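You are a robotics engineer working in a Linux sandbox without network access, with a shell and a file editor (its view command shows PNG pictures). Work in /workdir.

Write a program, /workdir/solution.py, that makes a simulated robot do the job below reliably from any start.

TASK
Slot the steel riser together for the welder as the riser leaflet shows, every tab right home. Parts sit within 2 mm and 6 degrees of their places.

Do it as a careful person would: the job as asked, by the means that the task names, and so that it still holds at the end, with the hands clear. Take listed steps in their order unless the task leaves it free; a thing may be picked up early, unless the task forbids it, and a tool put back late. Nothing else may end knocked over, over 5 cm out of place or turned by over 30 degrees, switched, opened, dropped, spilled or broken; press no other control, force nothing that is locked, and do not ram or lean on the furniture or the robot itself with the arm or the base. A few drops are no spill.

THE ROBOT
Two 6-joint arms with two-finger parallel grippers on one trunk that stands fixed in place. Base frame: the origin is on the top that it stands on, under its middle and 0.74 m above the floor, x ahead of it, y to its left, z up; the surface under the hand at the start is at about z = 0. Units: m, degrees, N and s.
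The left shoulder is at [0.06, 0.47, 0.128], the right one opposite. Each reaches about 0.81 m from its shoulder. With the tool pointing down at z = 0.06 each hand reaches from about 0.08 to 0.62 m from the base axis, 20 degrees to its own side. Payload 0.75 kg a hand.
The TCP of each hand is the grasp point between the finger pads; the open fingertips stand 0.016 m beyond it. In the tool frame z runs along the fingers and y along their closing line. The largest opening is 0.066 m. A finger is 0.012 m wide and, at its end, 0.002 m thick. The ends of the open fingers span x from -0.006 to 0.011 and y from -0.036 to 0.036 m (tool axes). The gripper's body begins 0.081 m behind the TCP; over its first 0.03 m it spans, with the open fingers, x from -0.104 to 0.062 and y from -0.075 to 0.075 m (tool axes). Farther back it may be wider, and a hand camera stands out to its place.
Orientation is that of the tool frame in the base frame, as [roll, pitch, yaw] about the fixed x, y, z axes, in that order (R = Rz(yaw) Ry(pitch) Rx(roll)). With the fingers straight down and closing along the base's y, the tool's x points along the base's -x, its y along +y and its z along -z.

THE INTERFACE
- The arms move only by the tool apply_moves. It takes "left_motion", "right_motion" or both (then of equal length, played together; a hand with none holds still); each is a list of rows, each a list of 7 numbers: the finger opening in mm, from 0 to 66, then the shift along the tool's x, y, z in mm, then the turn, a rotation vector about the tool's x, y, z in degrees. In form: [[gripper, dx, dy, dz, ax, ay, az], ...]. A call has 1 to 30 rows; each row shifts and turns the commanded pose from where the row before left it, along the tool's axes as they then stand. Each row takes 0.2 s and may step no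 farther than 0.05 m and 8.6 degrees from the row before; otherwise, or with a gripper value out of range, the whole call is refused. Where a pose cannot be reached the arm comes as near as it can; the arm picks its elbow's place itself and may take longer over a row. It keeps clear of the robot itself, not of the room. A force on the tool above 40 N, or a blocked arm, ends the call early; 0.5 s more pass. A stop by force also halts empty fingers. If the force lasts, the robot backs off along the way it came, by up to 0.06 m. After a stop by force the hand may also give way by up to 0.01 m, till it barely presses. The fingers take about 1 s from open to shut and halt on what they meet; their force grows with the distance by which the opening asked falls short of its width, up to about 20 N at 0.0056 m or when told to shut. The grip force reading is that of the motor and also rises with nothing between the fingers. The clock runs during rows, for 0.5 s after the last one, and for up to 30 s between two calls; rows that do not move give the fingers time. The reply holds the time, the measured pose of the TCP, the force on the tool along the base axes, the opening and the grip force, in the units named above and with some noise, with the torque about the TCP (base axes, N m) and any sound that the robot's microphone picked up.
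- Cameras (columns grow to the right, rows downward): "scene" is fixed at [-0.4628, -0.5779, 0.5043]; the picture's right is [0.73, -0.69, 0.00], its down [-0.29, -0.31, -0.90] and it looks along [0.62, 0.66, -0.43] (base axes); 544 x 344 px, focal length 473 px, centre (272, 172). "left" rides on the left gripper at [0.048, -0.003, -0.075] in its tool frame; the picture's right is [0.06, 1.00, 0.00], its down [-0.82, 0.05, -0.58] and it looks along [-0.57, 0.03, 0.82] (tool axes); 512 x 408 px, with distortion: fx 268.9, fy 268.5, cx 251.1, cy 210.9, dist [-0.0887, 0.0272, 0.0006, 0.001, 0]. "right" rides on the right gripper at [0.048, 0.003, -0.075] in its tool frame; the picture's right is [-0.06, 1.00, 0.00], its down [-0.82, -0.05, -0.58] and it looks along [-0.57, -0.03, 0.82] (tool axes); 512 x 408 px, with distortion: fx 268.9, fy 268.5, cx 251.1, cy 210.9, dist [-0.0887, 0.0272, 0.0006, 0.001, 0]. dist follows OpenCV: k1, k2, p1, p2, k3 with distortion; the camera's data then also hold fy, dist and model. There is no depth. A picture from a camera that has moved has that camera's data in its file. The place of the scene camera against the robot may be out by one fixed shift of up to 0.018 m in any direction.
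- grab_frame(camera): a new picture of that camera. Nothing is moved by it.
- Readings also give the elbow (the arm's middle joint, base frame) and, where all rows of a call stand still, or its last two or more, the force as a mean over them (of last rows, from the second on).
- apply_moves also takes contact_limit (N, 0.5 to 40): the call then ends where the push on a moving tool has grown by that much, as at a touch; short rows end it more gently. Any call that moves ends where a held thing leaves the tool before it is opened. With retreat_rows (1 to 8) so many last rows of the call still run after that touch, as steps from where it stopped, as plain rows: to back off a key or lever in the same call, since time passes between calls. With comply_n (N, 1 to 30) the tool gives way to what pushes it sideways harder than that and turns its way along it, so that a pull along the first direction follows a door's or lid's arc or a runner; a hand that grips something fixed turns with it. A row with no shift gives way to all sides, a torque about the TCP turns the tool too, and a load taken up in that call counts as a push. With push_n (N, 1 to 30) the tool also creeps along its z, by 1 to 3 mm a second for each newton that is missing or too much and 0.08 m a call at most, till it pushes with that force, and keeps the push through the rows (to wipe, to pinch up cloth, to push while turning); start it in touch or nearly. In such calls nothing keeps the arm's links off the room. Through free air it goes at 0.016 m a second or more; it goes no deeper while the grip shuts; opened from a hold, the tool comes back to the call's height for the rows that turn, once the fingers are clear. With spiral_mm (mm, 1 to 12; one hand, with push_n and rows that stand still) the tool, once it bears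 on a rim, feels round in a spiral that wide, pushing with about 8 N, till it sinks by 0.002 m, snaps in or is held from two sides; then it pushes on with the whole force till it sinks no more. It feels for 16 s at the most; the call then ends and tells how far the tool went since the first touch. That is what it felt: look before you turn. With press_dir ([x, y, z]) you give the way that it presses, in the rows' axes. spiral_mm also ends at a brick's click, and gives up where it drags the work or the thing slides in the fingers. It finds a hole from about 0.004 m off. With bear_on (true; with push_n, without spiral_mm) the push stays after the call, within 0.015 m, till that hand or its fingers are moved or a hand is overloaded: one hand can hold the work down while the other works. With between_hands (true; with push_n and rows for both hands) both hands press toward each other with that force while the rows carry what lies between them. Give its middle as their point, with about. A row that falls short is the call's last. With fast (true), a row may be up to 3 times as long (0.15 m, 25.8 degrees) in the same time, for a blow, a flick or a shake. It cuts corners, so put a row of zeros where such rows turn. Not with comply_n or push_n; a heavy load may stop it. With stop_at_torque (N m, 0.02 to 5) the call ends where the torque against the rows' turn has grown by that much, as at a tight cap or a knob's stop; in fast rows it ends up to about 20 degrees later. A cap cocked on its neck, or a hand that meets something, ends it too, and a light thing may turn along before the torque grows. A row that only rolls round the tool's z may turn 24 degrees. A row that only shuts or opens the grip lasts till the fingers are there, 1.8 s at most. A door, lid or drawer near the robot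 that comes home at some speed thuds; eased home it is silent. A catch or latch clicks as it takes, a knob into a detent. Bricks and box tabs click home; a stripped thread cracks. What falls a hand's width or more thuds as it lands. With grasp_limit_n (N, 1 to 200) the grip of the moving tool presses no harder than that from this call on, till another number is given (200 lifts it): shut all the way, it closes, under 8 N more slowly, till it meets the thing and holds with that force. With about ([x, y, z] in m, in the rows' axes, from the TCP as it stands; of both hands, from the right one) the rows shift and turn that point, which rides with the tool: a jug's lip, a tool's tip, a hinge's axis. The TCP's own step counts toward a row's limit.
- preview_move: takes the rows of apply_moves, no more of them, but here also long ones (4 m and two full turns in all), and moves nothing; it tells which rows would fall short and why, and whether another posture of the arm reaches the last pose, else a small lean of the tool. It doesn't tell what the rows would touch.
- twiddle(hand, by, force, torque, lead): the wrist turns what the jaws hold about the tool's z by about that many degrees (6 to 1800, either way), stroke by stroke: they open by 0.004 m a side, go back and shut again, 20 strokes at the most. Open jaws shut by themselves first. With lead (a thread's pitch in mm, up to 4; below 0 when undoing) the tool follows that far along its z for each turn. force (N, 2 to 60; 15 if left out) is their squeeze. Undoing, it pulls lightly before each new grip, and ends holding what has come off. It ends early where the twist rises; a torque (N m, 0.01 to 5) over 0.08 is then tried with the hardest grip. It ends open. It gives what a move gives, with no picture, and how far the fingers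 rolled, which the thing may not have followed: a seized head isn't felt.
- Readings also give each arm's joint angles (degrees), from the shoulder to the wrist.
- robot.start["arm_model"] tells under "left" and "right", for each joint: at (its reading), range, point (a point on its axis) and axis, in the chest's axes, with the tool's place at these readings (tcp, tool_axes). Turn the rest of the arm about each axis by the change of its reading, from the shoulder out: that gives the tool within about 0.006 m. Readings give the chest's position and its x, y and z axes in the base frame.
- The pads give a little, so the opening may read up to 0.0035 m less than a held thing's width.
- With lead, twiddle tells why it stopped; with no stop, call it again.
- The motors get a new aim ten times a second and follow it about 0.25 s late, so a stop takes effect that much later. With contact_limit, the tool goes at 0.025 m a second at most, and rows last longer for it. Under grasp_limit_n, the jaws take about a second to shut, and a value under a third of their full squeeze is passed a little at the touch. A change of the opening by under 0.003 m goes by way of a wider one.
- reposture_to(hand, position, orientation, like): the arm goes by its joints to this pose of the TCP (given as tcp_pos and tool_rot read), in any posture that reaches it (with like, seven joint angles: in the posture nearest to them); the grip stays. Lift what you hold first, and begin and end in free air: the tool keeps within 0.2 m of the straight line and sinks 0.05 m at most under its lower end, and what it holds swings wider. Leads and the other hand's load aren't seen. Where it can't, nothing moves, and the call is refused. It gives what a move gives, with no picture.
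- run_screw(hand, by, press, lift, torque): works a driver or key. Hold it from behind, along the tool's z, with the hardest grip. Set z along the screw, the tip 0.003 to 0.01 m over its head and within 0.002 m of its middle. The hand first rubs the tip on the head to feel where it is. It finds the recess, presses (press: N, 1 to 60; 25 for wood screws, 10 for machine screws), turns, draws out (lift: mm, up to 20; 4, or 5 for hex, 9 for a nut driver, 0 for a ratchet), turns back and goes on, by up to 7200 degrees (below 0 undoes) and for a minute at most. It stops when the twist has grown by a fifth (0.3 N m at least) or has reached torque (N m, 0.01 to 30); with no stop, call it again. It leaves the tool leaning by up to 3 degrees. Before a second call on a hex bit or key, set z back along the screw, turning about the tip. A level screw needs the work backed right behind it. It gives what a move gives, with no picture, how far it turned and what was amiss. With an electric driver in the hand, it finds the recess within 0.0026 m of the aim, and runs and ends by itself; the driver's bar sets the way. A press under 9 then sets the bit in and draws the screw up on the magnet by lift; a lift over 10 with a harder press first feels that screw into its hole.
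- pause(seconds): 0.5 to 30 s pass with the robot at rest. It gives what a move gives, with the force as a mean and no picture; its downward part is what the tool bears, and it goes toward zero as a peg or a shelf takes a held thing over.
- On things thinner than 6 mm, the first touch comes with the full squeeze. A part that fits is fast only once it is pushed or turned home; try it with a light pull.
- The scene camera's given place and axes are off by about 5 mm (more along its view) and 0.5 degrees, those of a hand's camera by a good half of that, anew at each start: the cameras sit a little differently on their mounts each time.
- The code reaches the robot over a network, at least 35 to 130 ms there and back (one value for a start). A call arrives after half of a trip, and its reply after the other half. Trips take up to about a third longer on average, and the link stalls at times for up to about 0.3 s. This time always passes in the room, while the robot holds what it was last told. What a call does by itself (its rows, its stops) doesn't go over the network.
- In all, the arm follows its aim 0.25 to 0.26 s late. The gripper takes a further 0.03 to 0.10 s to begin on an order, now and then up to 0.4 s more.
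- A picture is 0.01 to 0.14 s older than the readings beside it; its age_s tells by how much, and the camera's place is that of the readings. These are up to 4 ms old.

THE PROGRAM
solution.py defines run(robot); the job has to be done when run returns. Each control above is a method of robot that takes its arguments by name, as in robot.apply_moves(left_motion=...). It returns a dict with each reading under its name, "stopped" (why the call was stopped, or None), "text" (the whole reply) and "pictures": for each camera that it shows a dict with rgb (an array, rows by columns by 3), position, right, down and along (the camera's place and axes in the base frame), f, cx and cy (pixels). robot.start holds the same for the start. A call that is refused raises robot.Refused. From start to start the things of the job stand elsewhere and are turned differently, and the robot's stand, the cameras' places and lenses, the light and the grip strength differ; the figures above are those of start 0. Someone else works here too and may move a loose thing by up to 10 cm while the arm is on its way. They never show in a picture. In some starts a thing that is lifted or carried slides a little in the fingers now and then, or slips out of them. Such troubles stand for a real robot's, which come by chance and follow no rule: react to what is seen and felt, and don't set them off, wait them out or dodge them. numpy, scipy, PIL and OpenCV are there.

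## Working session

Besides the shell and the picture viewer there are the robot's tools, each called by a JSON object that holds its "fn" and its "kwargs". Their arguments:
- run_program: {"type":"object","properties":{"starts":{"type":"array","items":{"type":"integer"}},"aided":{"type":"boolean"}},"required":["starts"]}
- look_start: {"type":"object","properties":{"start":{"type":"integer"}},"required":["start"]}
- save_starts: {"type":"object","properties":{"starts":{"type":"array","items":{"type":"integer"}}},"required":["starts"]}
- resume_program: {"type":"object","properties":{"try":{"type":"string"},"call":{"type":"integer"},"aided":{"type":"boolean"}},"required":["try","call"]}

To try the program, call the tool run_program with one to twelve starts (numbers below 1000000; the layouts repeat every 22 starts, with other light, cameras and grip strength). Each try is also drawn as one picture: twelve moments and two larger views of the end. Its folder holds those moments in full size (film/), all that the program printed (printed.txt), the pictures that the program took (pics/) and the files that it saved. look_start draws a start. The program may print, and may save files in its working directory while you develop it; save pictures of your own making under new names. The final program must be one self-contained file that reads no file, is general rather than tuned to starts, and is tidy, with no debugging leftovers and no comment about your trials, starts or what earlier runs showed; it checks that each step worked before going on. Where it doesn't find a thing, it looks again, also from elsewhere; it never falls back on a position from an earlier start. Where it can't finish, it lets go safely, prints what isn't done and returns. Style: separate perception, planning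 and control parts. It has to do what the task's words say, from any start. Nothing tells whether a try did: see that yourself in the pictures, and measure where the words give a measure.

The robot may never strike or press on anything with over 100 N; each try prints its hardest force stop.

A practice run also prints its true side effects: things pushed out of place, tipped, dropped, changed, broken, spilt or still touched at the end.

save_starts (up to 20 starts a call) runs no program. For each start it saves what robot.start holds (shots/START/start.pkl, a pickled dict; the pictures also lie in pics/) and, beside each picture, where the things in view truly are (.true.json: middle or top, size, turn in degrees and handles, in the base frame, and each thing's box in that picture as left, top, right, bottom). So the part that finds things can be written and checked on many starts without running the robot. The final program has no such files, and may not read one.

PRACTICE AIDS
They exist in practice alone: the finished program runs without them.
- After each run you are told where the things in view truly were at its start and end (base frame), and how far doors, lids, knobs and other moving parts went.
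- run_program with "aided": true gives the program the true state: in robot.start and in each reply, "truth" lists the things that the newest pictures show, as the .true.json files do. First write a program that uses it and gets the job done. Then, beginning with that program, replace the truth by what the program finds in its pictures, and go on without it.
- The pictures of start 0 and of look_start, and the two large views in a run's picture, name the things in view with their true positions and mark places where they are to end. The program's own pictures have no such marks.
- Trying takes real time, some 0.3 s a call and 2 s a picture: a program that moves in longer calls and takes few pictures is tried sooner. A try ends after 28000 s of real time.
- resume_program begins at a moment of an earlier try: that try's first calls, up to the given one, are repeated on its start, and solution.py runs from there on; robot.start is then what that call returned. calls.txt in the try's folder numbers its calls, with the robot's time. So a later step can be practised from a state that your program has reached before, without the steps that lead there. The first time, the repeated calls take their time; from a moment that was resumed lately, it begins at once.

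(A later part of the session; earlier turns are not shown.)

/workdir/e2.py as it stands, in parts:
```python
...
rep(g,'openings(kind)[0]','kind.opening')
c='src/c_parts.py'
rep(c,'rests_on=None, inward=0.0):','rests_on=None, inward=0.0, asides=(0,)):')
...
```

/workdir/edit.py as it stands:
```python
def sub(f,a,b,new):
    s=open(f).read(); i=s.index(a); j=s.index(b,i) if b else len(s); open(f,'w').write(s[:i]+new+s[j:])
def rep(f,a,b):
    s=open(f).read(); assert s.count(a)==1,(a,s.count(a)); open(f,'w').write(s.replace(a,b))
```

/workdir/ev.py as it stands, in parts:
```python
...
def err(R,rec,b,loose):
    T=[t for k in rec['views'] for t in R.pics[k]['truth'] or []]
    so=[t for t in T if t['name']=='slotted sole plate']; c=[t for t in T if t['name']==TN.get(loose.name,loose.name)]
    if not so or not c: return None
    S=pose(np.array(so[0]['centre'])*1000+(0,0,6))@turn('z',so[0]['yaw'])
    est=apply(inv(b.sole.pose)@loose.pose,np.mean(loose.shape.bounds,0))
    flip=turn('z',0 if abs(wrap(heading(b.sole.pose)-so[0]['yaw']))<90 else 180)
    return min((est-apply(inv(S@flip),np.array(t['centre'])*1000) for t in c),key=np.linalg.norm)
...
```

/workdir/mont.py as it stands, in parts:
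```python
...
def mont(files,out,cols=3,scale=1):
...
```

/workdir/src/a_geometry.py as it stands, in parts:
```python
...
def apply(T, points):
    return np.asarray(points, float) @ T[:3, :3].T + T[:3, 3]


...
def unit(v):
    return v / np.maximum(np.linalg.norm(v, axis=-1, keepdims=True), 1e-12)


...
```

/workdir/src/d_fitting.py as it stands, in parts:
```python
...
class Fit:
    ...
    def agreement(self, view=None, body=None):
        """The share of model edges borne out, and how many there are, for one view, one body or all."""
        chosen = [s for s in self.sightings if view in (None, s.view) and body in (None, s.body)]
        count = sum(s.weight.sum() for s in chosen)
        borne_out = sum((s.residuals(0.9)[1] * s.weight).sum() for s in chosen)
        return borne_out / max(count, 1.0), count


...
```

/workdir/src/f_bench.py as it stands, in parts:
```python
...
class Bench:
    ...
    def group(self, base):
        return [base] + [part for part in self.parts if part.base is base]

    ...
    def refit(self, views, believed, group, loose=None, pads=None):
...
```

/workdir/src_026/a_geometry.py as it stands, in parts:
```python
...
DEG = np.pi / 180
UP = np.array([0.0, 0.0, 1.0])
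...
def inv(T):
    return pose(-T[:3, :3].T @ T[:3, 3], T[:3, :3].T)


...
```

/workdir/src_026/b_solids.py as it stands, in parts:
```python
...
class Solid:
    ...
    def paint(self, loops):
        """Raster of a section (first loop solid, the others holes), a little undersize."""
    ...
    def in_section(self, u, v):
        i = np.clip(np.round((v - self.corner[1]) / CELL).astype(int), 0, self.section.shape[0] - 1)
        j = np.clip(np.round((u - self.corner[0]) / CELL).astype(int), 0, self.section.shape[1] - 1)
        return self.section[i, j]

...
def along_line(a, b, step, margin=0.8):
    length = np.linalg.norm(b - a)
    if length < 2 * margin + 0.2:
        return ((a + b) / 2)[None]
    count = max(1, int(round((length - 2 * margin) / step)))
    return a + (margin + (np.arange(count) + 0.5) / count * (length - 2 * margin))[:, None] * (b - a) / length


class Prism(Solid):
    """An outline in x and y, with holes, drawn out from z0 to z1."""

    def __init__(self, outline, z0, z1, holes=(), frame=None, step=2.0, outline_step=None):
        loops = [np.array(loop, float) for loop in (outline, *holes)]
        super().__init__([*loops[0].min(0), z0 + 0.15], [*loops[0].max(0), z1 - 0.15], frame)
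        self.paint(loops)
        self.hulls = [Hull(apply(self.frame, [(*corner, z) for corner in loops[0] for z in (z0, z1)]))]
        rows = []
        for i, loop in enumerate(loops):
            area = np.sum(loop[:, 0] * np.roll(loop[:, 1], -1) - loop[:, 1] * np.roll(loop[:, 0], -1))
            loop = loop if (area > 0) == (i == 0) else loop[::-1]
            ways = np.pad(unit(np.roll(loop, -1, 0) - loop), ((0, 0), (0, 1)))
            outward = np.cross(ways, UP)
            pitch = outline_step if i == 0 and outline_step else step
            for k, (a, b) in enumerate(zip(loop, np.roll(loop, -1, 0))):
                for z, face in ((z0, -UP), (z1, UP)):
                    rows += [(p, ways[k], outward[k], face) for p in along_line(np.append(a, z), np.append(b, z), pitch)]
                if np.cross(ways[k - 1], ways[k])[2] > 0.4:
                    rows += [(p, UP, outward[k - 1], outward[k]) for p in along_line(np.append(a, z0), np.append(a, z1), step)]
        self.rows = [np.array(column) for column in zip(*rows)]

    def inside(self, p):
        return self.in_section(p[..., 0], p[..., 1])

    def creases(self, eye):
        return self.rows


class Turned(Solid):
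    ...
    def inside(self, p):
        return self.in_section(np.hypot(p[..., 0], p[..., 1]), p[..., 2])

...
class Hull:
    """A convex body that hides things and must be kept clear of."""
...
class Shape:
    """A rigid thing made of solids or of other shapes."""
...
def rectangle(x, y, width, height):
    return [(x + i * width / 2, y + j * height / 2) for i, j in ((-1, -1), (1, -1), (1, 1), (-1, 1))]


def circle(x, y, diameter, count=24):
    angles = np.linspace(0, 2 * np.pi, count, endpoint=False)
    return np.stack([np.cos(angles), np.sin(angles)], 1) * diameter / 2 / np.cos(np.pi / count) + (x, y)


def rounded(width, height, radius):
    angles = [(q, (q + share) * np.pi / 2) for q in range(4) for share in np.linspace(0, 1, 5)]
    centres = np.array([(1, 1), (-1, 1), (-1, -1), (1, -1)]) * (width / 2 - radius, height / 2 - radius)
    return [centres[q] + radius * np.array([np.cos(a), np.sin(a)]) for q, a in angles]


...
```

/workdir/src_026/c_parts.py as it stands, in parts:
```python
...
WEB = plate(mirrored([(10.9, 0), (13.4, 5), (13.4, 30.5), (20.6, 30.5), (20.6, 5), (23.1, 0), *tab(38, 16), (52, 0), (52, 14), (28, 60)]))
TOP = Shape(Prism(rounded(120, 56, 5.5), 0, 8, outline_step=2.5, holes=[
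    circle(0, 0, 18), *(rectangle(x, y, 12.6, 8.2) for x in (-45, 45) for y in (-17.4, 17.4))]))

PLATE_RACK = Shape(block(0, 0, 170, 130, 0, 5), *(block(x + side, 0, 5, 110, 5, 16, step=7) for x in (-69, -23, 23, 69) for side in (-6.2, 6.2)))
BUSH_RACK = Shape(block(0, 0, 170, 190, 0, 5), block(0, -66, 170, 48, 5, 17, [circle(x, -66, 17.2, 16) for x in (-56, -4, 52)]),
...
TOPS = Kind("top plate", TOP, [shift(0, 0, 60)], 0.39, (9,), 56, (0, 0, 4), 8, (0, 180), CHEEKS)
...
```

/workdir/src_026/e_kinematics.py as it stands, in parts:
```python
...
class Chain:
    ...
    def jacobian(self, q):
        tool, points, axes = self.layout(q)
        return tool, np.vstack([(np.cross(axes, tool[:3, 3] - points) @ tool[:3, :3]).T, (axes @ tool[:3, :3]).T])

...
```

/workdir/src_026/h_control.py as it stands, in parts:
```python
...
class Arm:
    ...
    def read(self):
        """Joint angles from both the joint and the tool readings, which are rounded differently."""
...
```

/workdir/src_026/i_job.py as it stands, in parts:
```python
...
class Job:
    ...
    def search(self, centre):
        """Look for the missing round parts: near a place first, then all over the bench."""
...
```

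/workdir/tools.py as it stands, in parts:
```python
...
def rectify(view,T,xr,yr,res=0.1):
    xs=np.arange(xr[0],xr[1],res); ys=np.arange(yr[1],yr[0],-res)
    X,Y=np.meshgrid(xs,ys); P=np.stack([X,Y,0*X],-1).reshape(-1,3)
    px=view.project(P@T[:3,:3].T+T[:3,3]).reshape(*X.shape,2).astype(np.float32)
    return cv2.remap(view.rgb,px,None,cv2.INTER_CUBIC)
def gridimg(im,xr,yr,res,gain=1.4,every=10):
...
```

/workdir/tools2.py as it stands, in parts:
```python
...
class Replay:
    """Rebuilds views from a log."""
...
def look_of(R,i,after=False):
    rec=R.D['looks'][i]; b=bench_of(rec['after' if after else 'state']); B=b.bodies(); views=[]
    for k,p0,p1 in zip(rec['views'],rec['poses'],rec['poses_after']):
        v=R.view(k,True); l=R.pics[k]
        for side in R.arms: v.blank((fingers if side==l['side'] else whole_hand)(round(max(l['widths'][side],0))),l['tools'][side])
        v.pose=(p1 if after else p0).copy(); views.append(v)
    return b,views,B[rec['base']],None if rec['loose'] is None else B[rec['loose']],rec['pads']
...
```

View /workdir/v/a.png

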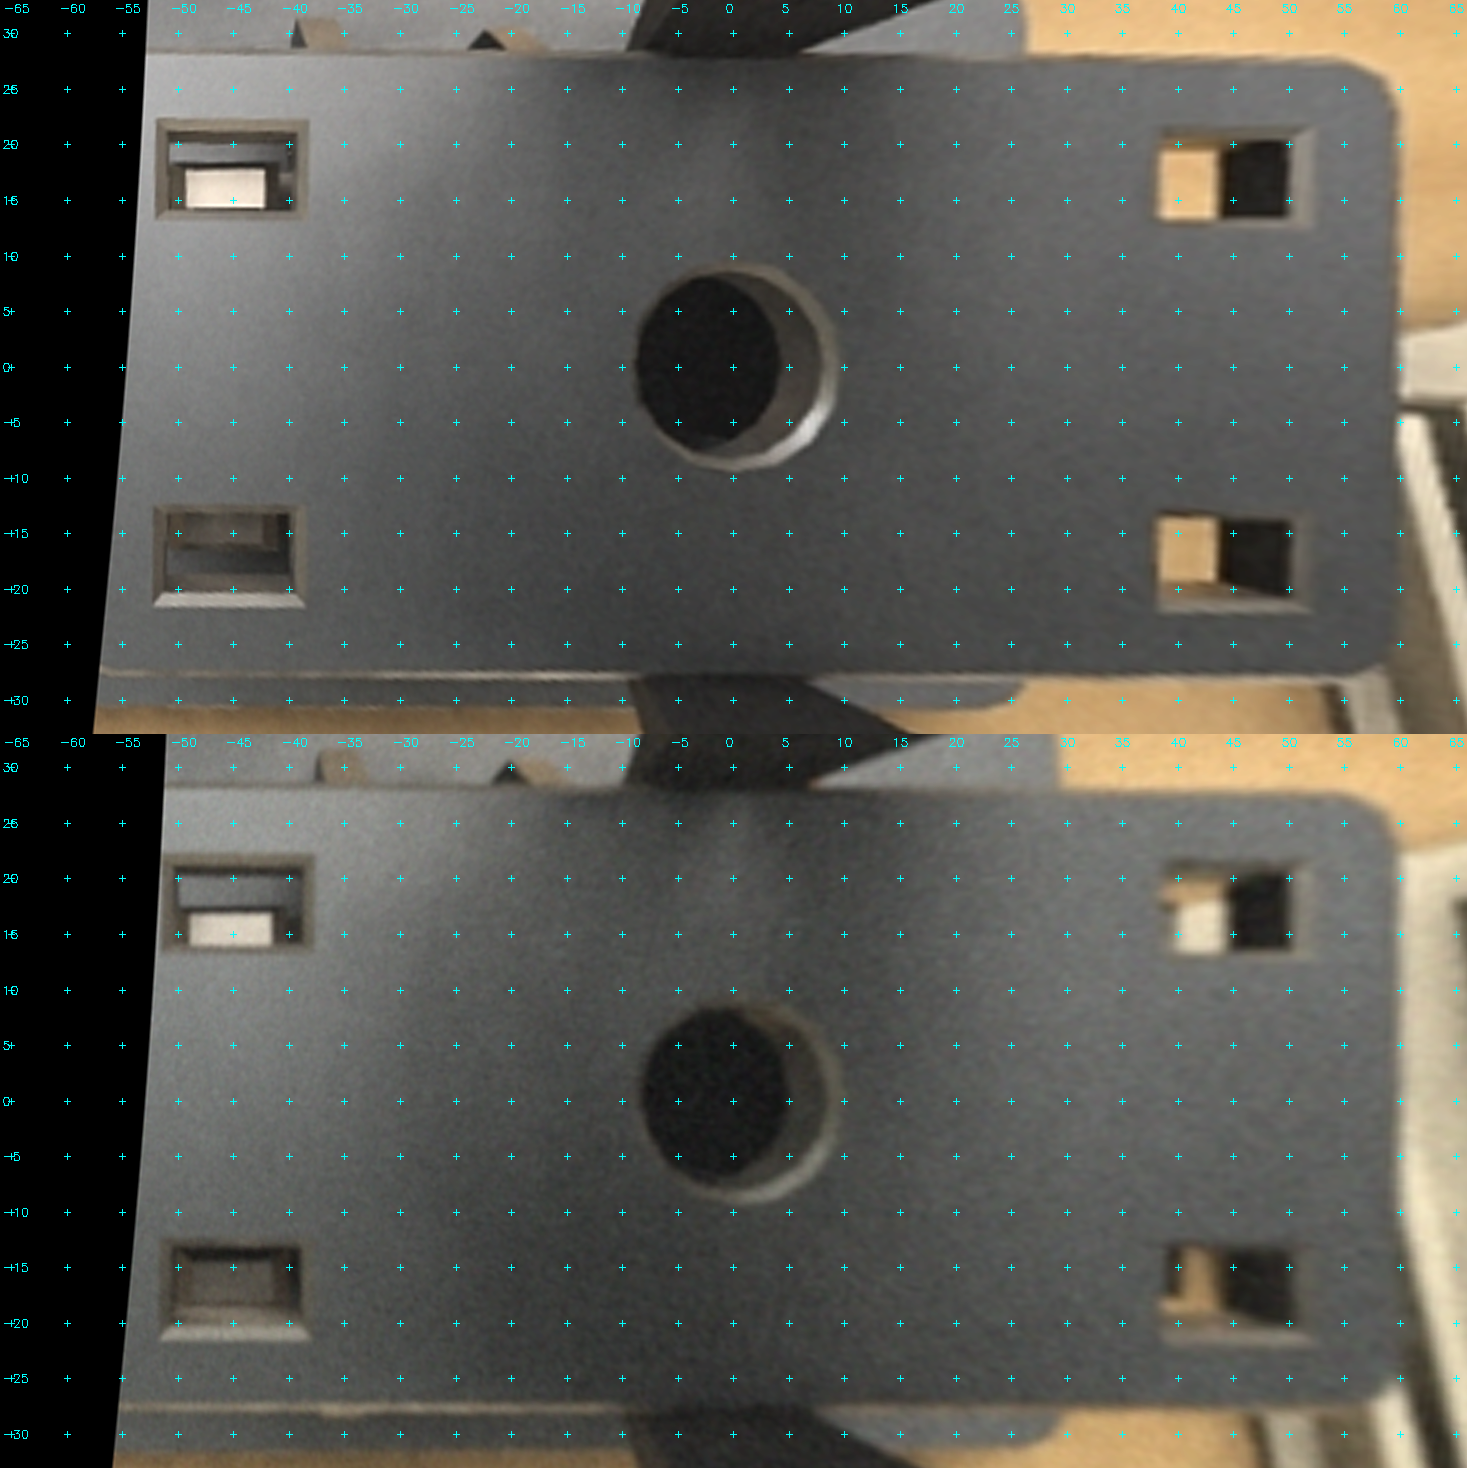

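```bash
cd /workdir && grep -n 'look [0-9]* ' runs/026_start24/ex.txt | sed -n '3,22p' | cut -c1-150; cat > n16.py <<'EOF'
from tools2 import *
ims=[]
for run,i in (('runs/026_start24',17),('runs/026_start20',3)):
    R=Replay(run); b,views,base,loose,pads=look_of(R,i,True)
    T=b.sole.pose
    xr,yr=(-100,100),(-68,68) 
    im=rectify(views[0],T,xr,yr,0.14).astype(float); ims.append(gridimg(im,xr,yr,0.14,1.4,10))
mont(ims[:1],'v/a.png',1,1)
EOF
python n16.py
```

```text
10:  look 2 [117s #90] 0.83 0.69 h2 cam 0.5 0.7 slip (0.3 0.0 0.2 | 0.1 0.4 -0.0) seat (0.4 -0.1 26.1 | -0.3 0.6 -0.0) cpu 0.5
12:  look 3 [118s #93] 0.83 0.69 h2 cam 0.5 0.4 slip (0.0 0.0 0.1 | -0.0 0.0 0.0) seat (1.0 0.3 22.5 | -0.2 0.0 -0.4) cpu 0.5
14:  look 4 [121s #98] 0.82 0.70 h2 cam 0.4 0.3 slip (0.0 -0.0 -0.1 | -0.1 -0.3 -0.0) seat (-0.2 -0.2 14.8 | -0.1 -0.2 -0.5) cpu 0.6
16:  look 5 [131s #111] 0.80 0.65 h2 cam 0.2 0.2 slip (0.3 0.0 -1.1 | 0.1 0.4 0.0) seat (0.4 -0.0 0.2 | 0.1 -0.2 0.1) cpu 0.6
18:  look 6 [136s #118] 0.81 0.80 h2 cam 0.6 0.2 seat (0.2 0.3 0.2 | 0.1 -0.1 0.1) cpu 0.5
21:  look 7 [146s #133] 0.85 0.85 h1 cam 0.2 moved (0.7 0.6 -0.0 | -0.3 -0.0 -0.1) cpu 0.1
23:  look 8 [149s #138] 0.88 0.88 h1 cam 0.1 moved (0.1 0.1 -0.0 | -0.1 -0.1 -0.5) cpu 0.1
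28:  look 9 [169s #152] 0.76 0.81 h2 cam 0.8 0.9 slip (-0.4 0.0 0.3 | 0.2 -0.3 0.1) seat (-5.2 0.7 24.9 | -0.4 0.8 1.1) cpu 0.5
30:  look 10 [170s #155] 0.78 0.81 h1 cam 0.3 0.6 slip (0.1 0.0 -0.2 | 0.1 0.0 0.0) seat (-1.0 0.4 20.0 | -0.2 -0.2 0.3) cpu 0.6
32:  look 11 [172s #159] 0.78 0.82 h2 cam 0.3 0.1 slip (-0.1 0.0 0.2 | 0.0 -0.0 0.0) seat (0.3 -0.2 14.1 | -0.2 -0.4 -0.1) cpu 0.5
34:  look 12 [183s #173] 0.76 0.82 h2 cam 0.5 0.2 slip (0.9 -0.0 -1.8 | -0.0 -0.6 -0.0) seat (0.3 0.2 1.0 | -0.6 -0.7 0.2) cpu 0.6
36:  look 13 [188s #180] 0.76 0.80 h2 cam 0.6 0.1 seat (-0.2 0.1 0.6 | -0.9 0.3 0.2) cpu 0.7
39:  look 14 [191s #182] 0.83 0.83 h1 cam 0.8 moved (-0.0 -0.2 -0.0 | -0.3 0.2 0.2) cpu 0.2
41:  look 15 [195s #187] 0.80 0.80 h1 cam 0.4 moved (0.2 -0.0 0.1 | -0.4 0.1 0.1) cpu 0.2
46:  look 16 [220s #204] 0.78 0.77 h2 cam 0.9 1.1 slip (1.2 0.0 -1.2 | -0.2 0.5 0.3) seat (-2.7 -1.0 22.6 | -0.8 0.6 0.3) cpu 0.8
48:  look 17 [222s #207] 0.79 0.79 h2 cam 0.3 0.7 slip (0.2 0.0 -0.2 | -0.0 0.6 0.0) seat (-2.6 -0.2 19.1 | -0.5 1.1 0.1) cpu 0.9
50:  look 18 [224s #210] 0.79 0.78 h2 cam 1.1 0.3 slip (0.1 0.0 -0.1 | 0.0 -0.3 -0.1) seat (1.1 -0.5 12.5 | -0.2 -0.2 -0.3) cpu 0.8
52:  look 19 [234s #223] 0.78 0.81 h3 cam 0.7 0.2 slip (1.4 0.2 -2.9 | 1.2 -26.4 0.7) seat (-2.1 1.2 7.6 | -0.9 -26.3 0.4) cpu 1.1
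54:  look 20 [237s #227] 0.82 0.86 h2 cam 0.4 0.1 slip (-0.0 -0.2 0.0 | -0.5 -0.4 -0.6) seat (-0.8 0.9 20.3 | 0.7 -0.6 0.5) cpu 0.7
56:  look 21 [240s #232] 0.81 0.83 h2 cam 0.1 0.1 slip (0.1 0.0 -0.2 | 0.0 0.0 -0.3) seat (-0.2 0.1 14.3 | 0.4 -0.0 0.2) cpu 0.6
```

View /workdir/v/a.png

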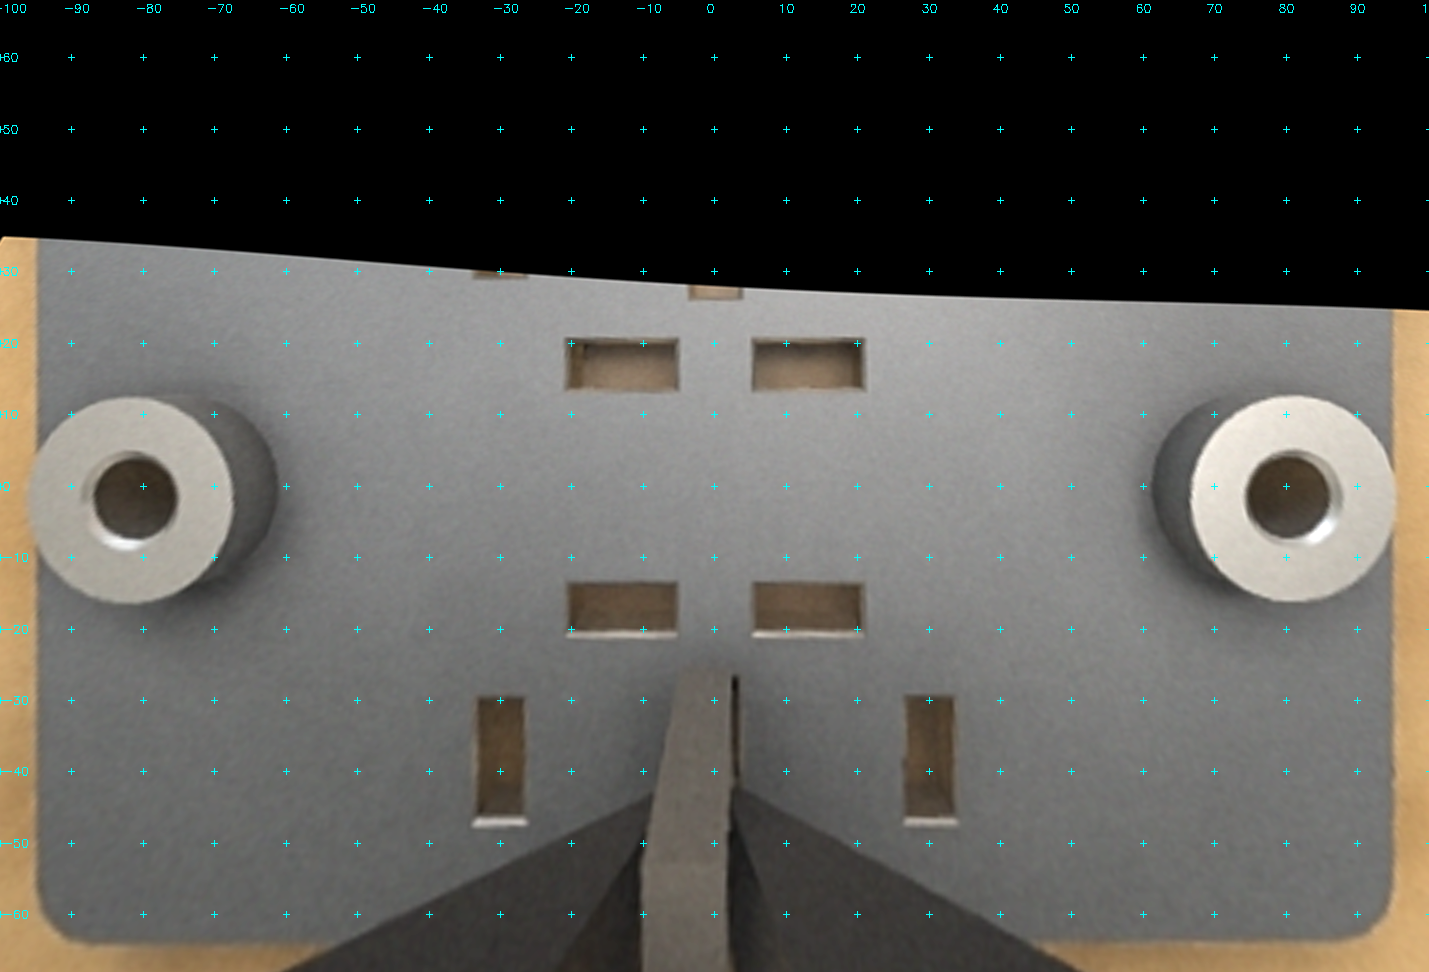

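```bash
cd /workdir && python - <<'EOF'
from edit import *
f='src/b_solids.py'
sub(f,'class Prism(Solid):','''    def inside(self, p):
        return self.in_section(p[..., 0], p[..., 1])''','''class Prism(Solid):
    """An outline in x and y, with holes, drawn out from z0 to z1. The holes' mouths may be bevelled."""

    def __init__(self, outline, z0, z1, holes=(), frame=None, step=2.0, outline_step=None, bevel=0.0):
        loops = [np.array(loop, float) for loop in (outline, *holes)]
        super().__init__([*loops[0].min(0), z0 + 0.15], [*loops[0].max(0), z1 - 0.15], frame)
        self.paint(loops)
        self.hulls = [Hull(apply(self.frame, [(*corner, z) for corner in loops[0] for z in (z0, z1)]))]
        rows = []
        for i, loop in enumerate(loops):
            area = np.sum(loop[:, 0] * np.roll(loop[:, 1], -1) - loop[:, 1] * np.roll(loop[:, 0], -1))
            loop = loop if (area > 0) == (i == 0) else loop[::-1]
            ways = np.pad(unit(np.roll(loop, -1, 0) - loop), ((0, 0), (0, 1)))
            outward = np.cross(ways, UP)
            pitch = outline_step if i == 0 and outline_step else step
            for k, (a, b) in enumerate(zip(loop, np.roll(loop, -1, 0))):
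                for z, face in ((z0, -UP), (z1, UP)):
                    wall, slope = outward[k], unit(outward[k] + face)
                    rims = [(-bevel * wall, slope, face), (-bevel * face, wall, slope)] if i and bevel else [(0, wall, face)]
                    rows += [(p + off, ways[k], *faces) for off, *faces in rims for p in along_line(np.append(a, z), np.append(b, z), pitch)]
                if np.cross(ways[k - 1], ways[k])[2] > 0.4:
                    rows += [(p, UP, outward[k - 1], outward[k]) for p in along_line(np.append(a, z0), np.append(a, z1), step)]
        self.rows = [np.array(column) for column in zip(*rows)]

''')
EOF
cat > n17.py <<'EOF'
from tools2 import *
exec(open('ev.py').read().split('flt,every')[0].split('import time')[1])
cases=[]
for run,ii in (('11',(62,64,66)),('18',(64,65,67,68)),('20',(65,67)),('24',(66,68)),('28',(65,66)),('22',(64,66,67)),('35',(68,70,73))):
    R=Replay('runs/026_start'+run); R.pics=[l if any(k in R.D['looks'][i]['views'] for i in ii) else None for k,l in enumerate(R.pics)]; R.D['pics']=None
    cases+=[(R,i) for i in ii]
def trial(L=120,W=56,rad=5.5,d=18,sl=12.6,sw=8.2,sy=17.4,bev=0,z0=0,z1=8):
    TOPS.shape=Shape(Prism(rounded(L,W,rad),z0,z1,outline_step=2.5,bevel=bev,holes=[circle(0,0,d),*(rectangle(x,y,sl,sw) for x in (-45,45) for y in (-sy,sy))]))
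    E=[];S=[]
    for R,i in cases:
        rec=R.D['looks'][i]; b,views,base,loose,pads=look_of(R,i)
        believed=[v.pose for v in views]; _,va,_,la,_=look_of(R,i,True); views[1].pose=va[1].pose; views[0].pose=va[0].pose; loose.pose=la.pose
        f=b.refit(views,believed,[x for x in b.group(base) if x is not loose],loose,pads)
        E.append(err(R,rec,b,loose)); S.append([f.agreement(v,loose)[0] for v in views])
    E=np.array(E); return 'share',np.mean(S,0).round(3),'bias',E.mean(0),'rms',np.sqrt((E**2).mean(0)),'max',np.abs(E).max(0)
for a in sys.argv[1:]: print(a,*eval(f'trial({a})'),flush=True)
EOF
(python n17.py "" "d=16.8,sl=11.2,sw=7.0,sy=17.3,bev=1" "d=16.8,sl=11.2,sw=7.0,sy=17,bev=1" > v/e1.txt & python n17.py "d=16.6,sl=11.0,sw=6.8,sy=17.3,bev=1.2" "d=16.6,sl=11.0,sw=6.8,sy=17,bev=1.2,z1=7.7,z0=.3" "d=16.8,sl=11.4,sw=7.2,sy=17.3,bev=1,W=55.6,L=119.6" > v/e2.txt; wait); cat v/e1.txt v/e2.txt
```

```text
 share [0.69 0.76] bias [-0.01  0.82 -0.3 ] rms [0.85 1.09 1.79] max [1.57 2.25 7.65]
d=16.8,sl=11.2,sw=7.0,sy=17.3,bev=1 share [0.76 0.78] bias [-0.05  0.78 -0.06] rms [0.76 1.04 1.71] max [1.55 2.2  7.19]
d=16.8,sl=11.2,sw=7.0,sy=17,bev=1 share [0.74 0.77] bias [-0.12  0.75 -0.03] rms [0.78 1.   1.7 ] max [1.47 2.34 7.1 ]
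d=16.6,sl=11.0,sw=6.8,sy=17.3,bev=1.2 share [0.72 0.78] bias [-0.06  0.76 -0.04] rms [0.77 1.01 1.72] max [1.6  2.29 7.23]
d=16.6,sl=11.0,sw=6.8,sy=17,bev=1.2,z1=7.7,z0=.3 share [0.7  0.75] bias [0.07 0.66 0.18] rms [0.74 0.89 1.69] max [1.53 2.04 6.8 ]
d=16.8,sl=11.4,sw=7.2,sy=17.3,bev=1,W=55.6,L=119.6 share [0.76 0.78] bias [ 0.08  0.74 -0.15] rms [0.73 0.99 1.78] max [1.54 2.19 7.59]
```

```bash
cd /workdir && python - <<'EOF'
from edit import *
sub('src/c_parts.py','TOP = Shape(','PLATE_RACK','''TOP = Shape(Prism(rounded(119.6, 55.6, 5.5), 0, 8, outline_step=2.5, bevel=1, holes=[
    circle(0, 0, 16.8), *(rectangle(x, y, 11.3, 7.1) for x in (-45, 45) for y in (-17.2, 17.2))]))

''')
EOF
cat > n18.py <<'EOF'
from tools2 import *
exec(open('ev.py').read().split('flt,every')[0].split('import time')[1])
for run,ii in (('11',(62,64,66)),('18',(64,65,67,68)),('20',(65,67)),('24',(66,68)),('28',(65,66)),('22',(64,67)),('35',(68,70,73))):
    R=Replay('runs/026_start'+run)
    for i in ii:
        rec=R.D['looks'][i]; out=[]
        for which in ((0,1),(1,),(0,)):
            b,views,base,loose,pads=look_of(R,i,True)
            vs=[views[k] for k in which]; group=[x for x in b.group(base) if x is not loose]
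            f=b.refit(vs,[v.pose for v in vs],group,loose,None); out.append(err(R,rec,b,loose).round(1))
            if which==(0,1): ch=np.mean([err(R,rec,b,p) for p in group if p.name=='cheek plate'],0).round(1)
        print(run,i,*out,'cheeks',ch,'watcher eye',apply(inv(b.sole.pose),views[1].eye).round(),'holder',apply(inv(b.sole.pose),views[0].eye).round())
EOF
python n18.py
```

```text
11 62 [-1.5 -0.2  0.2] [-1.7 -0.1  0.3] [-1.4 -0.2  0.1] cheeks [-0.4 -0.3  0.6] watcher eye [259.   9. 167.] holder [-49.  11. 164.]
11 64 [-1.1  0.   0.8] [-1.4  0.   0.9] [-0.8  0.   0.5] cheeks [-0.2 -0.3  0.4] watcher eye [260.   9. 166.] holder [-46.   4. 158.]
11 66 [-1.1 -0.1  0.4] [0.3 0.7 1.2] [-0.7 -0.2 -0.1] cheeks [ 0.5 -0.4  0.6] watcher eye [260.   8. 165.] holder [-47.   3. 196.]
18 64 [-1.7  2.7 -0.4] [-1.5  2.5 -0.3] [-1.8  2.8 -0.3] cheeks [0.8 0.2 1. ] watcher eye [ 170. -156.  153.] holder [-42.   3. 161.]
18 65 [0.7 1.1 0.6] [1.  1.3 0.4] [0.7 1.3 1.3] cheeks [0.7 0.6 0.8] watcher eye [ 172. -155.  152.] holder [-39.   4. 156.]
18 67 [-0.7  2.3 -0.4] [0.5 1.6 0. ] [-0.5  2.7 -0.7] cheeks [0.6 0.4 0.9] watcher eye [ 171. -156.  150.] holder [-42.   6. 143.]
18 68 [0.4 0.9 0.7] [0.3 1.5 0.5] [ 0.4  1.1 -0.4] cheeks [0.6 0.4 0.8] watcher eye [ 171. -156.  150.] holder [-42.   3. 160.]
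20 65 [0.1 0.4 0.7] [-0.6  0.6  0.4] [0.4 0.2 0.6] cheeks [-0.5 -0.1  0.7] watcher eye [262.  10. 168.] holder [-53.  10. 162.]
20 67 [-0.6  0.6  0.3] [-1.3  0.5  0.3] [-0.2  0.6 -0.1] cheeks [-0.7  0.2  0.5] watcher eye [262.   9. 168.] holder [-41.   7. 163.]
24 66 [-0.4  0.2  0.6] [0.1 0.2 0.8] [-0.1  0.2  0.1] cheeks [-0.6  0.   0.8] watcher eye [260.  11. 162.] holder [-46.   2. 172.]
24 68 [-0.5 -0.1  0.7] [-0.8 -0.3  0.6] [-0.3  0.1  0.4] cheeks [-0.8 -0.3  0.6] watcher eye [261.  10. 161.] holder [-46.   5. 164.]
28 65 [0.7 0.8 0.3] [-0.   1.6 -0.1] [0.8 0.9 0.3] cheeks [0.2 0.2 0.5] watcher eye [ 163. -158.  153.] holder [-43.   1. 164.]
28 66 [ 0.4  0.8 -0.1] [-0.4  1.6 -0.5] [ 0.5  0.6 -0.2] cheeks [0.2 0.4 0.4] watcher eye [ 163. -159.  153.] holder [-43.   2. 156.]
22 64 [1.  1.1 0.2] [0.8 1.3 0.1] [1.2 0.8 0.1] cheeks [-0.   0.4  0.6] watcher eye [ 168. -159.  150.] holder [-46.   8. 161.]
22 67 [-0.2  1.4 -0.1] [ 0.1  2.  -0.3] [-0.6  1.1  0.1] cheeks [0.5 0.3 0.9] watcher eye [ 168. -158.  149.] holder [-44.   3. 166.]
35 68 [0.9 0.9 0.8] [1.2 0.9 0.9] [0.8 0.6 0.7] cheeks [0.3 0.3 0.7] watcher eye [ 168. -160.  153.] holder [-41.   6. 162.]
35 70 [0.1 1.  0.4] [0.2 1.6 0.2] [0.4 0.8 0.4] cheeks [0.5 0.2 0.9] watcher eye [ 169. -159.  152.] holder [-40.   4. 157.]
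35 73 [-0.7  0.8  0.3] [0.1 1.3 0.2] [-0.6  0.6  1.1] cheeks [0.7 0.3 0.8] watcher eye [ 169. -159.  151.] holder [-40.   3. 165.]
```

```bash
cd /workdir && grep -A26 'PICK.*top plate' runs/026_start18/ex.txt | cut -c1-200; sed -n '585,600p' runs/026_start18/calls.txt; tail -12 runs/026_start7/ex.txt | cut -c1-250
```

```text
PICK [538s #530] top plate right [ 197.8 -158.6   16.9] seat sole plate [ 0.  0. 60.] lean 1 price 7
  look 61 [544s #533] 0.80 0.80 h1 cam 0.3 moved (-0.9 0.4 -0.0 | -0.4 0.4 0.1) cpu 0.2
    creep 0.3,1.2,2.8/0.2 0.9,1.0,2.6/0.3 0.3,0.4,1.9/0.3 0.4,-0.2,2.8/0.4 0.1,-0.2,-0.1/0.4
  look 62 [548s #539] 0.69 0.69 h1 cam 0.2 moved (0.1 -0.0 -0.2 | -0.1 -0.4 0.1) cpu 0.1
    creep -0.1,0.0,0.3/0.5 0.2,-0.1,1.3/0.5 -0.7,0.2,1.0/0.4 0.8,0.5,0.2/0.4 0.4,-0.4,-0.4/0.5
  take [554s #545] width 55.9 (-0.3 0.0 -0.4 | 0.0 -0.4 0.0)
    creep -0.8,0.3,-1.0/0.2 0.1,-0.4,-0.4/0.3 -0.1,-0.4,-0.9/0.2
PLACE [557s #549]
  look 63 [565s #553] 0.65 0.69 h2 cam 1.6 0.5 slip (-1.5 -0.0 0.5 | 0.3 -0.2 -0.3) seat (-2.8 8.2 14.2 | -1.2 1.2 0.4) cpu 1.4
    creep 3.3,-1.1,-1.8/0.6
  look 64 [568s #556] 0.67 0.70 h1 cam 0.5 0.5 slip (0.0 -0.1 -0.1 | -0.6 0.0 0.0) seat (-0.4 -2.6 18.4 | -0.4 0.4 -0.3) cpu 0.8
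    sink True -0.9,-0.6,2.9f4 -0.5,-0.1,-0.9f1
  look 65 [570s #560] 0.71 0.70 h2 cam 1.5 0.7 slip (-0.1 0.1 0.2 | 0.6 -0.1 0.0) seat (2.1 0.0 12.4 | -0.1 0.3 0.3) cpu 1.0
    creep 0.5,1.6,-0.6/0.5 0.3,-0.5,-0.6/0.6
  look 66 [573s #564] 0.66 0.68 h1 cam 0.6 0.5 slip (0.0 0.0 -0.0 | 0.2 -0.0 0.0) seat (0.2 0.2 11.6 | -0.2 0.8 0.8) cpu 0.6
    sink False -0.1,-0.0,10.7f1 0.2,-0.0,10.3f1 0.0,0.0,9.1f2 0.2,0.2,7.8f0 0.2,-0.1,5.4f1 -0.1,0.3,4.9f1 -0.0,0.4,6.7f-2 0.3,0.3,7.0f-3
  look 67 [580s #574] 0.66 0.56 h3 cam 5.3 0.9 slip (1.2 -1.1 -4.5 | -0.1 0.5 0.3) seat (-0.3 1.2 4.6 | -0.0 -0.2 -0.1) cpu 2.1
    creep -0.5,0.4,0.2/0.2 0.1,-0.5,-1.3/0.4
  look 68 [584s #578] 0.70 0.52 h2 cam 2.3 0.8 slip (0.0 0.2 1.0 | 0.2 -0.1 -0.2) seat (-0.1 -1.4 19.8 | -0.0 -0.3 -0.4) cpu 1.3
    sink True 1.1,0.4,5.3f10 -0.5,0.0,1.3f11 0.2,-0.3,-0.8f11
  look 69 [587s #583] 0.67 0.70 h2 cam 3.7 0.8 slip (-1.3 0.9 3.6 | 0.4 -0.3 -0.1) seat (1.0 -0.5 12.0 | -0.4 -0.3 0.5) cpu 1.3
    sink False 0.7,-0.8,10.4f-3 0.6,-0.0,10.1f-0 0.2,0.1,8.8f1 0.3,0.2,6.4f0 0.3,0.3,4.5f1 0.3,0.3,3.1f2 0.3,0.3,3.1f6 0.3,0.3,3.0f9 -0.0,0.3,2.3f12 -0.0,-0.1,2.5f-8
  look 70 [597s #595] 0.67 0.72 h2 cam 1.8 0.6 slip (0.5 0.2 -1.0 | 0.6 0.8 0.3) seat (-0.1 1.3 0.5 | -0.8 0.2 -0.7) cpu 1.2
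    creep 0.1,1.9,7.8/0.8 -0.4,1.5,3.8/0.6 -0.2,-0.2,-1.9/0.2
  look 71 [602s #602] 0.74 0.68 h3 cam 0.6 0.3 seat (0.3 0.8 0.4 | -0.6 0.5 -0.1) cpu 2.1
HOME [602s #602] top plate [0.8 0.4 0.8]
PICK [607s #604] tall boss right [ 177.9 -351.3    8.5] seat sole plate [ 0.  0. 68.] lean 0 price 10
585 590.4 s apply_moves
586 591.2 s apply_moves
587 592.0 s apply_moves
588 592.7 s apply_moves
589 593.6 s apply_moves
590 594.4 s apply_moves
591 595.1 s apply_moves
592 595.9 s apply_moves
593 596.7 s apply_moves
594 596.7 s grab_frame
595 596.8 s grab_frame
596 599.1 s apply_moves
597 599.9 s apply_moves
598 600.7 s apply_moves
599 601.5 s apply_moves
600 602.4 s apply_moves
    ~~~~~~~~~^^^^^^^^^^^^^^^^^^^^^^^^^^^^^^^^^^^^^^^^^^^
  File "solution.py", line 1956, in <lambda>
    old=getattr(cls,name); setattr(cls,name,lambda *a,**k:f(old,*a,**k))
                                                          ~^^^^^^^^^^^^
  File "solution.py", line 1967, in _
    try: return old(self,aims,*o)
                ~~~^^^^^^^^^^^^^^
  File "solution.py", line 1604, in send
    raise Trouble(f"the {self.side} arm was stopped: {reply['stopped'] or 'out of reach'}")
<run_path>.Trouble: the right arm was stopped: out of reach

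END [613s #587] real 981
```

```bash
cd /workdir && cat > n19.py <<'EOF'
from tools2 import *
R=Replay(sys.argv[1]); a0,a1=int(sys.argv[2]),int(sys.argv[3])
for m in R.moves:
    if a0<=m['call']<=a1:
        ch=R.arms[m['side']].chain; T,J=ch.jacobian(m['q']); Jw=T[:3,:3]@J[:3]
        lead=m['aims'][-1]-m['q']
        print(m['call'],m['by'][:6],'z %.1f'%m['tool'][2,3],'err',np.zeros(0) if m['goal'] is None else ((m['goal']-m['q0'])/DEG)[[1,2,4]],'moved',((m['q']-m['q0'])/DEG)[[1,2,4]],'lead',(lead/DEG)[[1,2,4]],'leadxyz',(Jw@lead).round(1),m['f'])
print(Jw[:,[1,2,4]]*DEG)
EOF
python n19.py runs/026_start18 554 594
```

```text
554 nudge z 102.5 err [ 0.01 -1.12  0.12] moved [ 0.07 -0.88  0.01] lead [ 0.36 -2.11  0.84] leadxyz [-0.5  5.2  7.6] [-1.3, -14.4, -5.3]
557 nudge z 99.7 err [-0.2   0.91 -1.1 ] moved [-0.04  0.63 -0.61] lead [-1.29 -0.81  0.21] leadxyz [-1.7  3.4 16.1] [2.6, 19.7, -1.5]
558 nudge z 95.9 err [-0.09  0.71 -0.99] moved [ 0.21  0.36 -0.62] lead [ 0.38 -1.11  0.53] leadxyz [0.5 2.3 2.2] [-2.2, -10.7, -4.6]
561 nudge z 95.7 err [-0.7   1.34 -0.96] moved [ 0.04  0.12 -0.16] lead [-1.72 -0.55  0.35] leadxyz [ 0.2  2.  18.7] [1.7, 17.6, -4.7]
562 nudge z 95.7 err [-0.74  1.22 -0.8 ] moved [-0.32  0.59 -0.05] lead [-1.75 -0.58  0.2 ] leadxyz [-0.   2.7 19.1] [4.2, 24.8, -3.5]
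565 nudge z 93.4 err [-0.59  1.54 -1.77] moved [-0.54  1.41 -1.61] lead [-1.72 -0.68  0.3 ] leadxyz [ 0.7  2.7 19.3] [4.0, 23.5, -2.9]
566 nudge z 93.0 err [ 0.03  0.45 -0.56] moved [-0.23  0.49 -0.54] lead [-1.4  -0.89  0.48] leadxyz [ 0.4  2.9 17.6] [2.2, 21.3, -2.6]
567 nudge z 91.8 err [ 0.27  0.02 -0.09] moved [-0.07  0.36 -0.42] lead [-1.26 -0.96  0.54] leadxyz [ 0.4  2.9 16.5] [3.3, 22.7, -2.0]
568 nudge z 90.5 err [ 0.39 -0.18  0.13] moved [ 0.    0.25 -0.35] lead [-1.19 -0.9   0.51] leadxyz [ 0.3  2.8 15.6] [1.9, 19.2, -3.4]
569 nudge z 88.1 err [ 0.43 -0.26  0.26] moved [-0.03  0.51 -0.53] lead [-1.13 -1.04  0.64] leadxyz [ 0.1  3.  15.8] [2.0, 21.1, -2.2]
570 nudge z 87.6 err [ 0.55 -0.47  0.4 ] moved [-0.07  0.22 -0.33] lead [-0.96 -1.01  0.62] leadxyz [ 0.2  2.8 14.1] [2.7, 17.1, -2.2]
571 nudge z 89.4 err [ 0.64 -0.63  0.65] moved [ 0.25 -0.79  0.85] lead [ 0.58 -1.91  0.85] leadxyz [0.7 4.6 4.6] [-2.6, -17.3, -5.5]
572 sink z 89.7 err [] moved [ 0.08 -0.2   0.24] lead [-0.68 -1.12  0.35] leadxyz [-0.4  4.  12.1] [-0.1, -3.6, -6.7]
575 nudge z 92.9 err [-0.   -1.48  1.63] moved [-0.14 -1.28  1.33] lead [-1.69 -1.62  0.67] leadxyz [ 1.8  5.  24. ] [0.7, 6.4, -9.2]
576 nudge z 99.1 err [ 0.05 -1.52  1.72] moved [-0.33 -0.61  0.87] lead [-1.51 -1.96  0.91] leadxyz [ 1.5  5.1 24.2] [0.1, 4.7, -9.9]
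579 nudge z 99.0 err [ 0.4  -0.14  0.01] moved [ 0.13  0.14 -0.42] lead [ 0.49 -0.84  0.51] leadxyz [-2.2  1.6 -0.2] [0.2, 1.6, 0.2]
580 nudge z 95.0 err [ 0.33 -0.    0.09] moved [ 0.01  0.75 -0.71] lead [ 0.43 -1.01  0.69] leadxyz [-1.5  1.7  1.3] [1.7, 2.3, 0.7]
581 nudge z 92.9 err [ 0.4  -0.33  0.29] moved [ 0.02  0.37 -0.37] lead [ 0.47 -1.16  0.77] leadxyz [0.8 1.7 1.7] [1.2, 2.8, 0.7]
584 nudge z 93.1 err [0.27 0.03 0.06] moved [0.32 0.04 0.22] lead [ 0.4  -1.18  0.61] leadxyz [0.2 2.5 2.4] [-1.1, -6.9, -2.6]
585 nudge z 92.9 err [ 0.06  0.4  -0.67] moved [ 0.03  0.01 -0.21] lead [ 0.6  -1.15  0.73] leadxyz [-2.7  2.2  0.5] [-0.2, 0.7, 0.3]
586 nudge z 91.5 err [ 0.04  0.42 -0.51] moved [-0.03  0.31 -0.38] lead [ 0.7  -1.16  0.74] leadxyz [-2.6  2.2 -0.4] [1.5, 2.2, 2.0]
587 nudge z 89.2 err [ 0.12  0.29 -0.35] moved [ 0.13  0.22 -0.33] lead [ 0.62 -1.05  0.68] leadxyz [-2.9  2.  -0.3] [0.7, 2.2, 1.1]
588 nudge z 87.2 err [ 0.08  0.37 -0.41] moved [ 0.08  0.23 -0.33] lead [ 0.58 -0.93  0.62] leadxyz [-3.2  1.8 -0.6] [0.4, 1.3, 1.5]
589 nudge z 85.8 err [ 0.07  0.38 -0.39] moved [ 0.03  0.22 -0.27] lead [ 0.57 -0.75  0.47] leadxyz [-3.4  1.6 -1.4] [0.0, -2.9, 3.0]
590 nudge z 85.8 err [ 0.1   0.33 -0.35] moved [0. 0. 0.] lead [ 0.59 -0.36  0.06] leadxyz [-3.6  1.4 -3.6] [0.1, -1.2, 7.1]
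591 nudge z 85.7 err [ 0.1   0.33 -0.35] moved [ 0.01  0.   -0.01] lead [ 0.6   0.02 -0.34] leadxyz [-3.9  1.2 -5.7] [0.7, 4.5, 9.9]
592 nudge z 85.1 err [ 0.09  0.34 -0.36] moved [-0.01  0.15 -0.19] lead [ 0.64  0.25 -0.56] leadxyz [-3.8  0.9 -7.2] [0.8, 5.5, 12.6]
593 sink z 85.3 err [] moved [-0.01 -0.03  0.16] lead [-0.65 -1.7   0.84] leadxyz [-0.3  4.9 14.8] [-0.8, -5.9, -7.5]
[[-0.1  -0.56 -0.46]
 [-0.77 -4.23 -3.46]
 [-9.23 -5.18 -0.01]]
```

```bash
cd /workdir && cat > n20.py <<'EOF'
import re,glob,numpy as np
rows=[]
for f in sorted(glob.glob('runs/026_*/ex.txt')):
    L=open(f).read().split('\n'); part=''
    for i,l in enumerate(L):
        if l.startswith('PICK'): part=l.split('] ')[1][:10]
        if l.strip().startswith('sink False'):
            st=[(float(s.split(',')[2].split('f')[0]),int(s.split('f')[1])) for s in l.split()[2:]][:-1]
            z=np.array([s[0] for s in st]); F=np.array([s[1] for s in st])
            k=max([j for j in range(1,len(z)) if z[j-1]-z[j]>1.3],default=0)
            nxt=re.search(r'seat \((\S+) (\S+) (\S+)',L[i+1])
            rows.append((F[-1]-F[k],len(z)-1-k,part,f[9:17],z[-1],nxt and nxt[3]))
for r in sorted(rows)[:25]: print(r)
print(np.percentile([r[0] for r in rows],[10,25,50,75,90,100]),len(rows))
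print([r for r in rows if r[5] and float(r[5])>2.0])
EOF
python n20.py
```

```text
(np.int64(-5), 4, 'top plate ', 'start35/', np.float64(7.7), '0.1')
(np.int64(-5), 6, 'tall boss ', 'start24/', np.float64(1.7), '2.7')
(np.int64(-3), 2, 'top plate ', 'start18/', np.float64(6.7), '4.6')
(np.int64(-1), 5, 'brass pilo', 'start24/', np.float64(1.4), '1.2')
(np.int64(0), 4, 'brass pilo', 'start20/', np.float64(2.7), '1.5')
(np.int64(1), 6, 'cross web ', 'start18/', np.float64(1.5), '0.8')
(np.int64(2), 4, 'gusset rig', 'start35/', np.float64(2.2), '0.5')
(np.int64(2), 6, 'cross web ', 'start28/', np.float64(1.6), '0.3')
(np.int64(3), 4, 'short bush', 'start35/', np.float64(1.9), '0.4')
(np.int64(3), 5, 'cross web ', 'start20/', np.float64(1.6), '0.6')
(np.int64(3), 5, 'cross web ', 'start35/', np.float64(1.2), '0.4')
(np.int64(3), 6, 'cross web ', 'start28/', np.float64(1.6), '0.1')
(np.int64(3), 6, 'cross web ', 'start35/', np.float64(1.8), '0.6')
(np.int64(3), 6, 'short bush', 'start7/e', np.float64(1.9), '0.4')
(np.int64(4), 4, 'gusset rig', 'start22/', np.float64(2.7), '0.7')
(np.int64(4), 5, 'cheek plat', 'start22/', np.float64(1.6), '0.5')
(np.int64(4), 5, 'cheek plat', 'start22/', np.float64(1.9), '0.4')
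(np.int64(4), 5, 'gusset rig', 'start16/', np.float64(2.6), '0.9')
(np.int64(4), 5, 'gusset rig', 'start28/', np.float64(2.0), '0.7')
(np.int64(5), 3, 'top plate ', 'start24/', np.float64(1.9), '0.3')
(np.int64(5), 4, 'brass pilo', 'start18/', np.float64(2.4), '1.2')
(np.int64(5), 4, 'brass pilo', 'start28/', np.float64(2.3), '1.2')
(np.int64(5), 5, 'short bush', 'start16/', np.float64(1.7), '0.5')
(np.int64(5), 5, 'top plate ', 'start22/', np.float64(15.3), '19.1')
(np.int64(5), 6, 'short bush', 'start11/', np.float64(1.8), '0.4')
[ 3.  5. 10. 14. 16. 20.] 97
[(np.int64(8), 5, 'top plate ', 'start11/', np.float64(1.4), '2.5'), (np.int64(13), 6, 'gusset rig', 'start16/', np.float64(2.0), '2.7'), (np.int64(-3), 2, 'top plate ', 'start18/', np.float64(6.7), '4.6'), (np.int64(5), 5, 'top plate ', 'start22/', np.float64(15.3), '19.1'), (np.int64(6), 3, 'top plate ', 'start22/', np.float64(7.2), '22.7'), (np.int64(13), 3, 'top plate ', 'start22/', np.float64(13.9), '23.4'), (np.int64(-5), 6, 'tall boss ', 'start24/', np.float64(1.7), '2.7'), (np.int64(11), 3, 'brass pilo', 'start24/', np.float64(2.5), '3.9'), (np.int64(8), 5, 'short bush', 'start35/', np.float64(1.4), '2.9'), (np.int64(9), 4, 'gusset rig', 'start35/', np.float64(2.4), '2.5'), (np.int64(14), 6, 'top plate ', 'start35/', np.float64(0.9), '3.2'), (np.int64(10), 5, 'top plate ', 'start35/', np.float64(14.6), '12.1')]
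```

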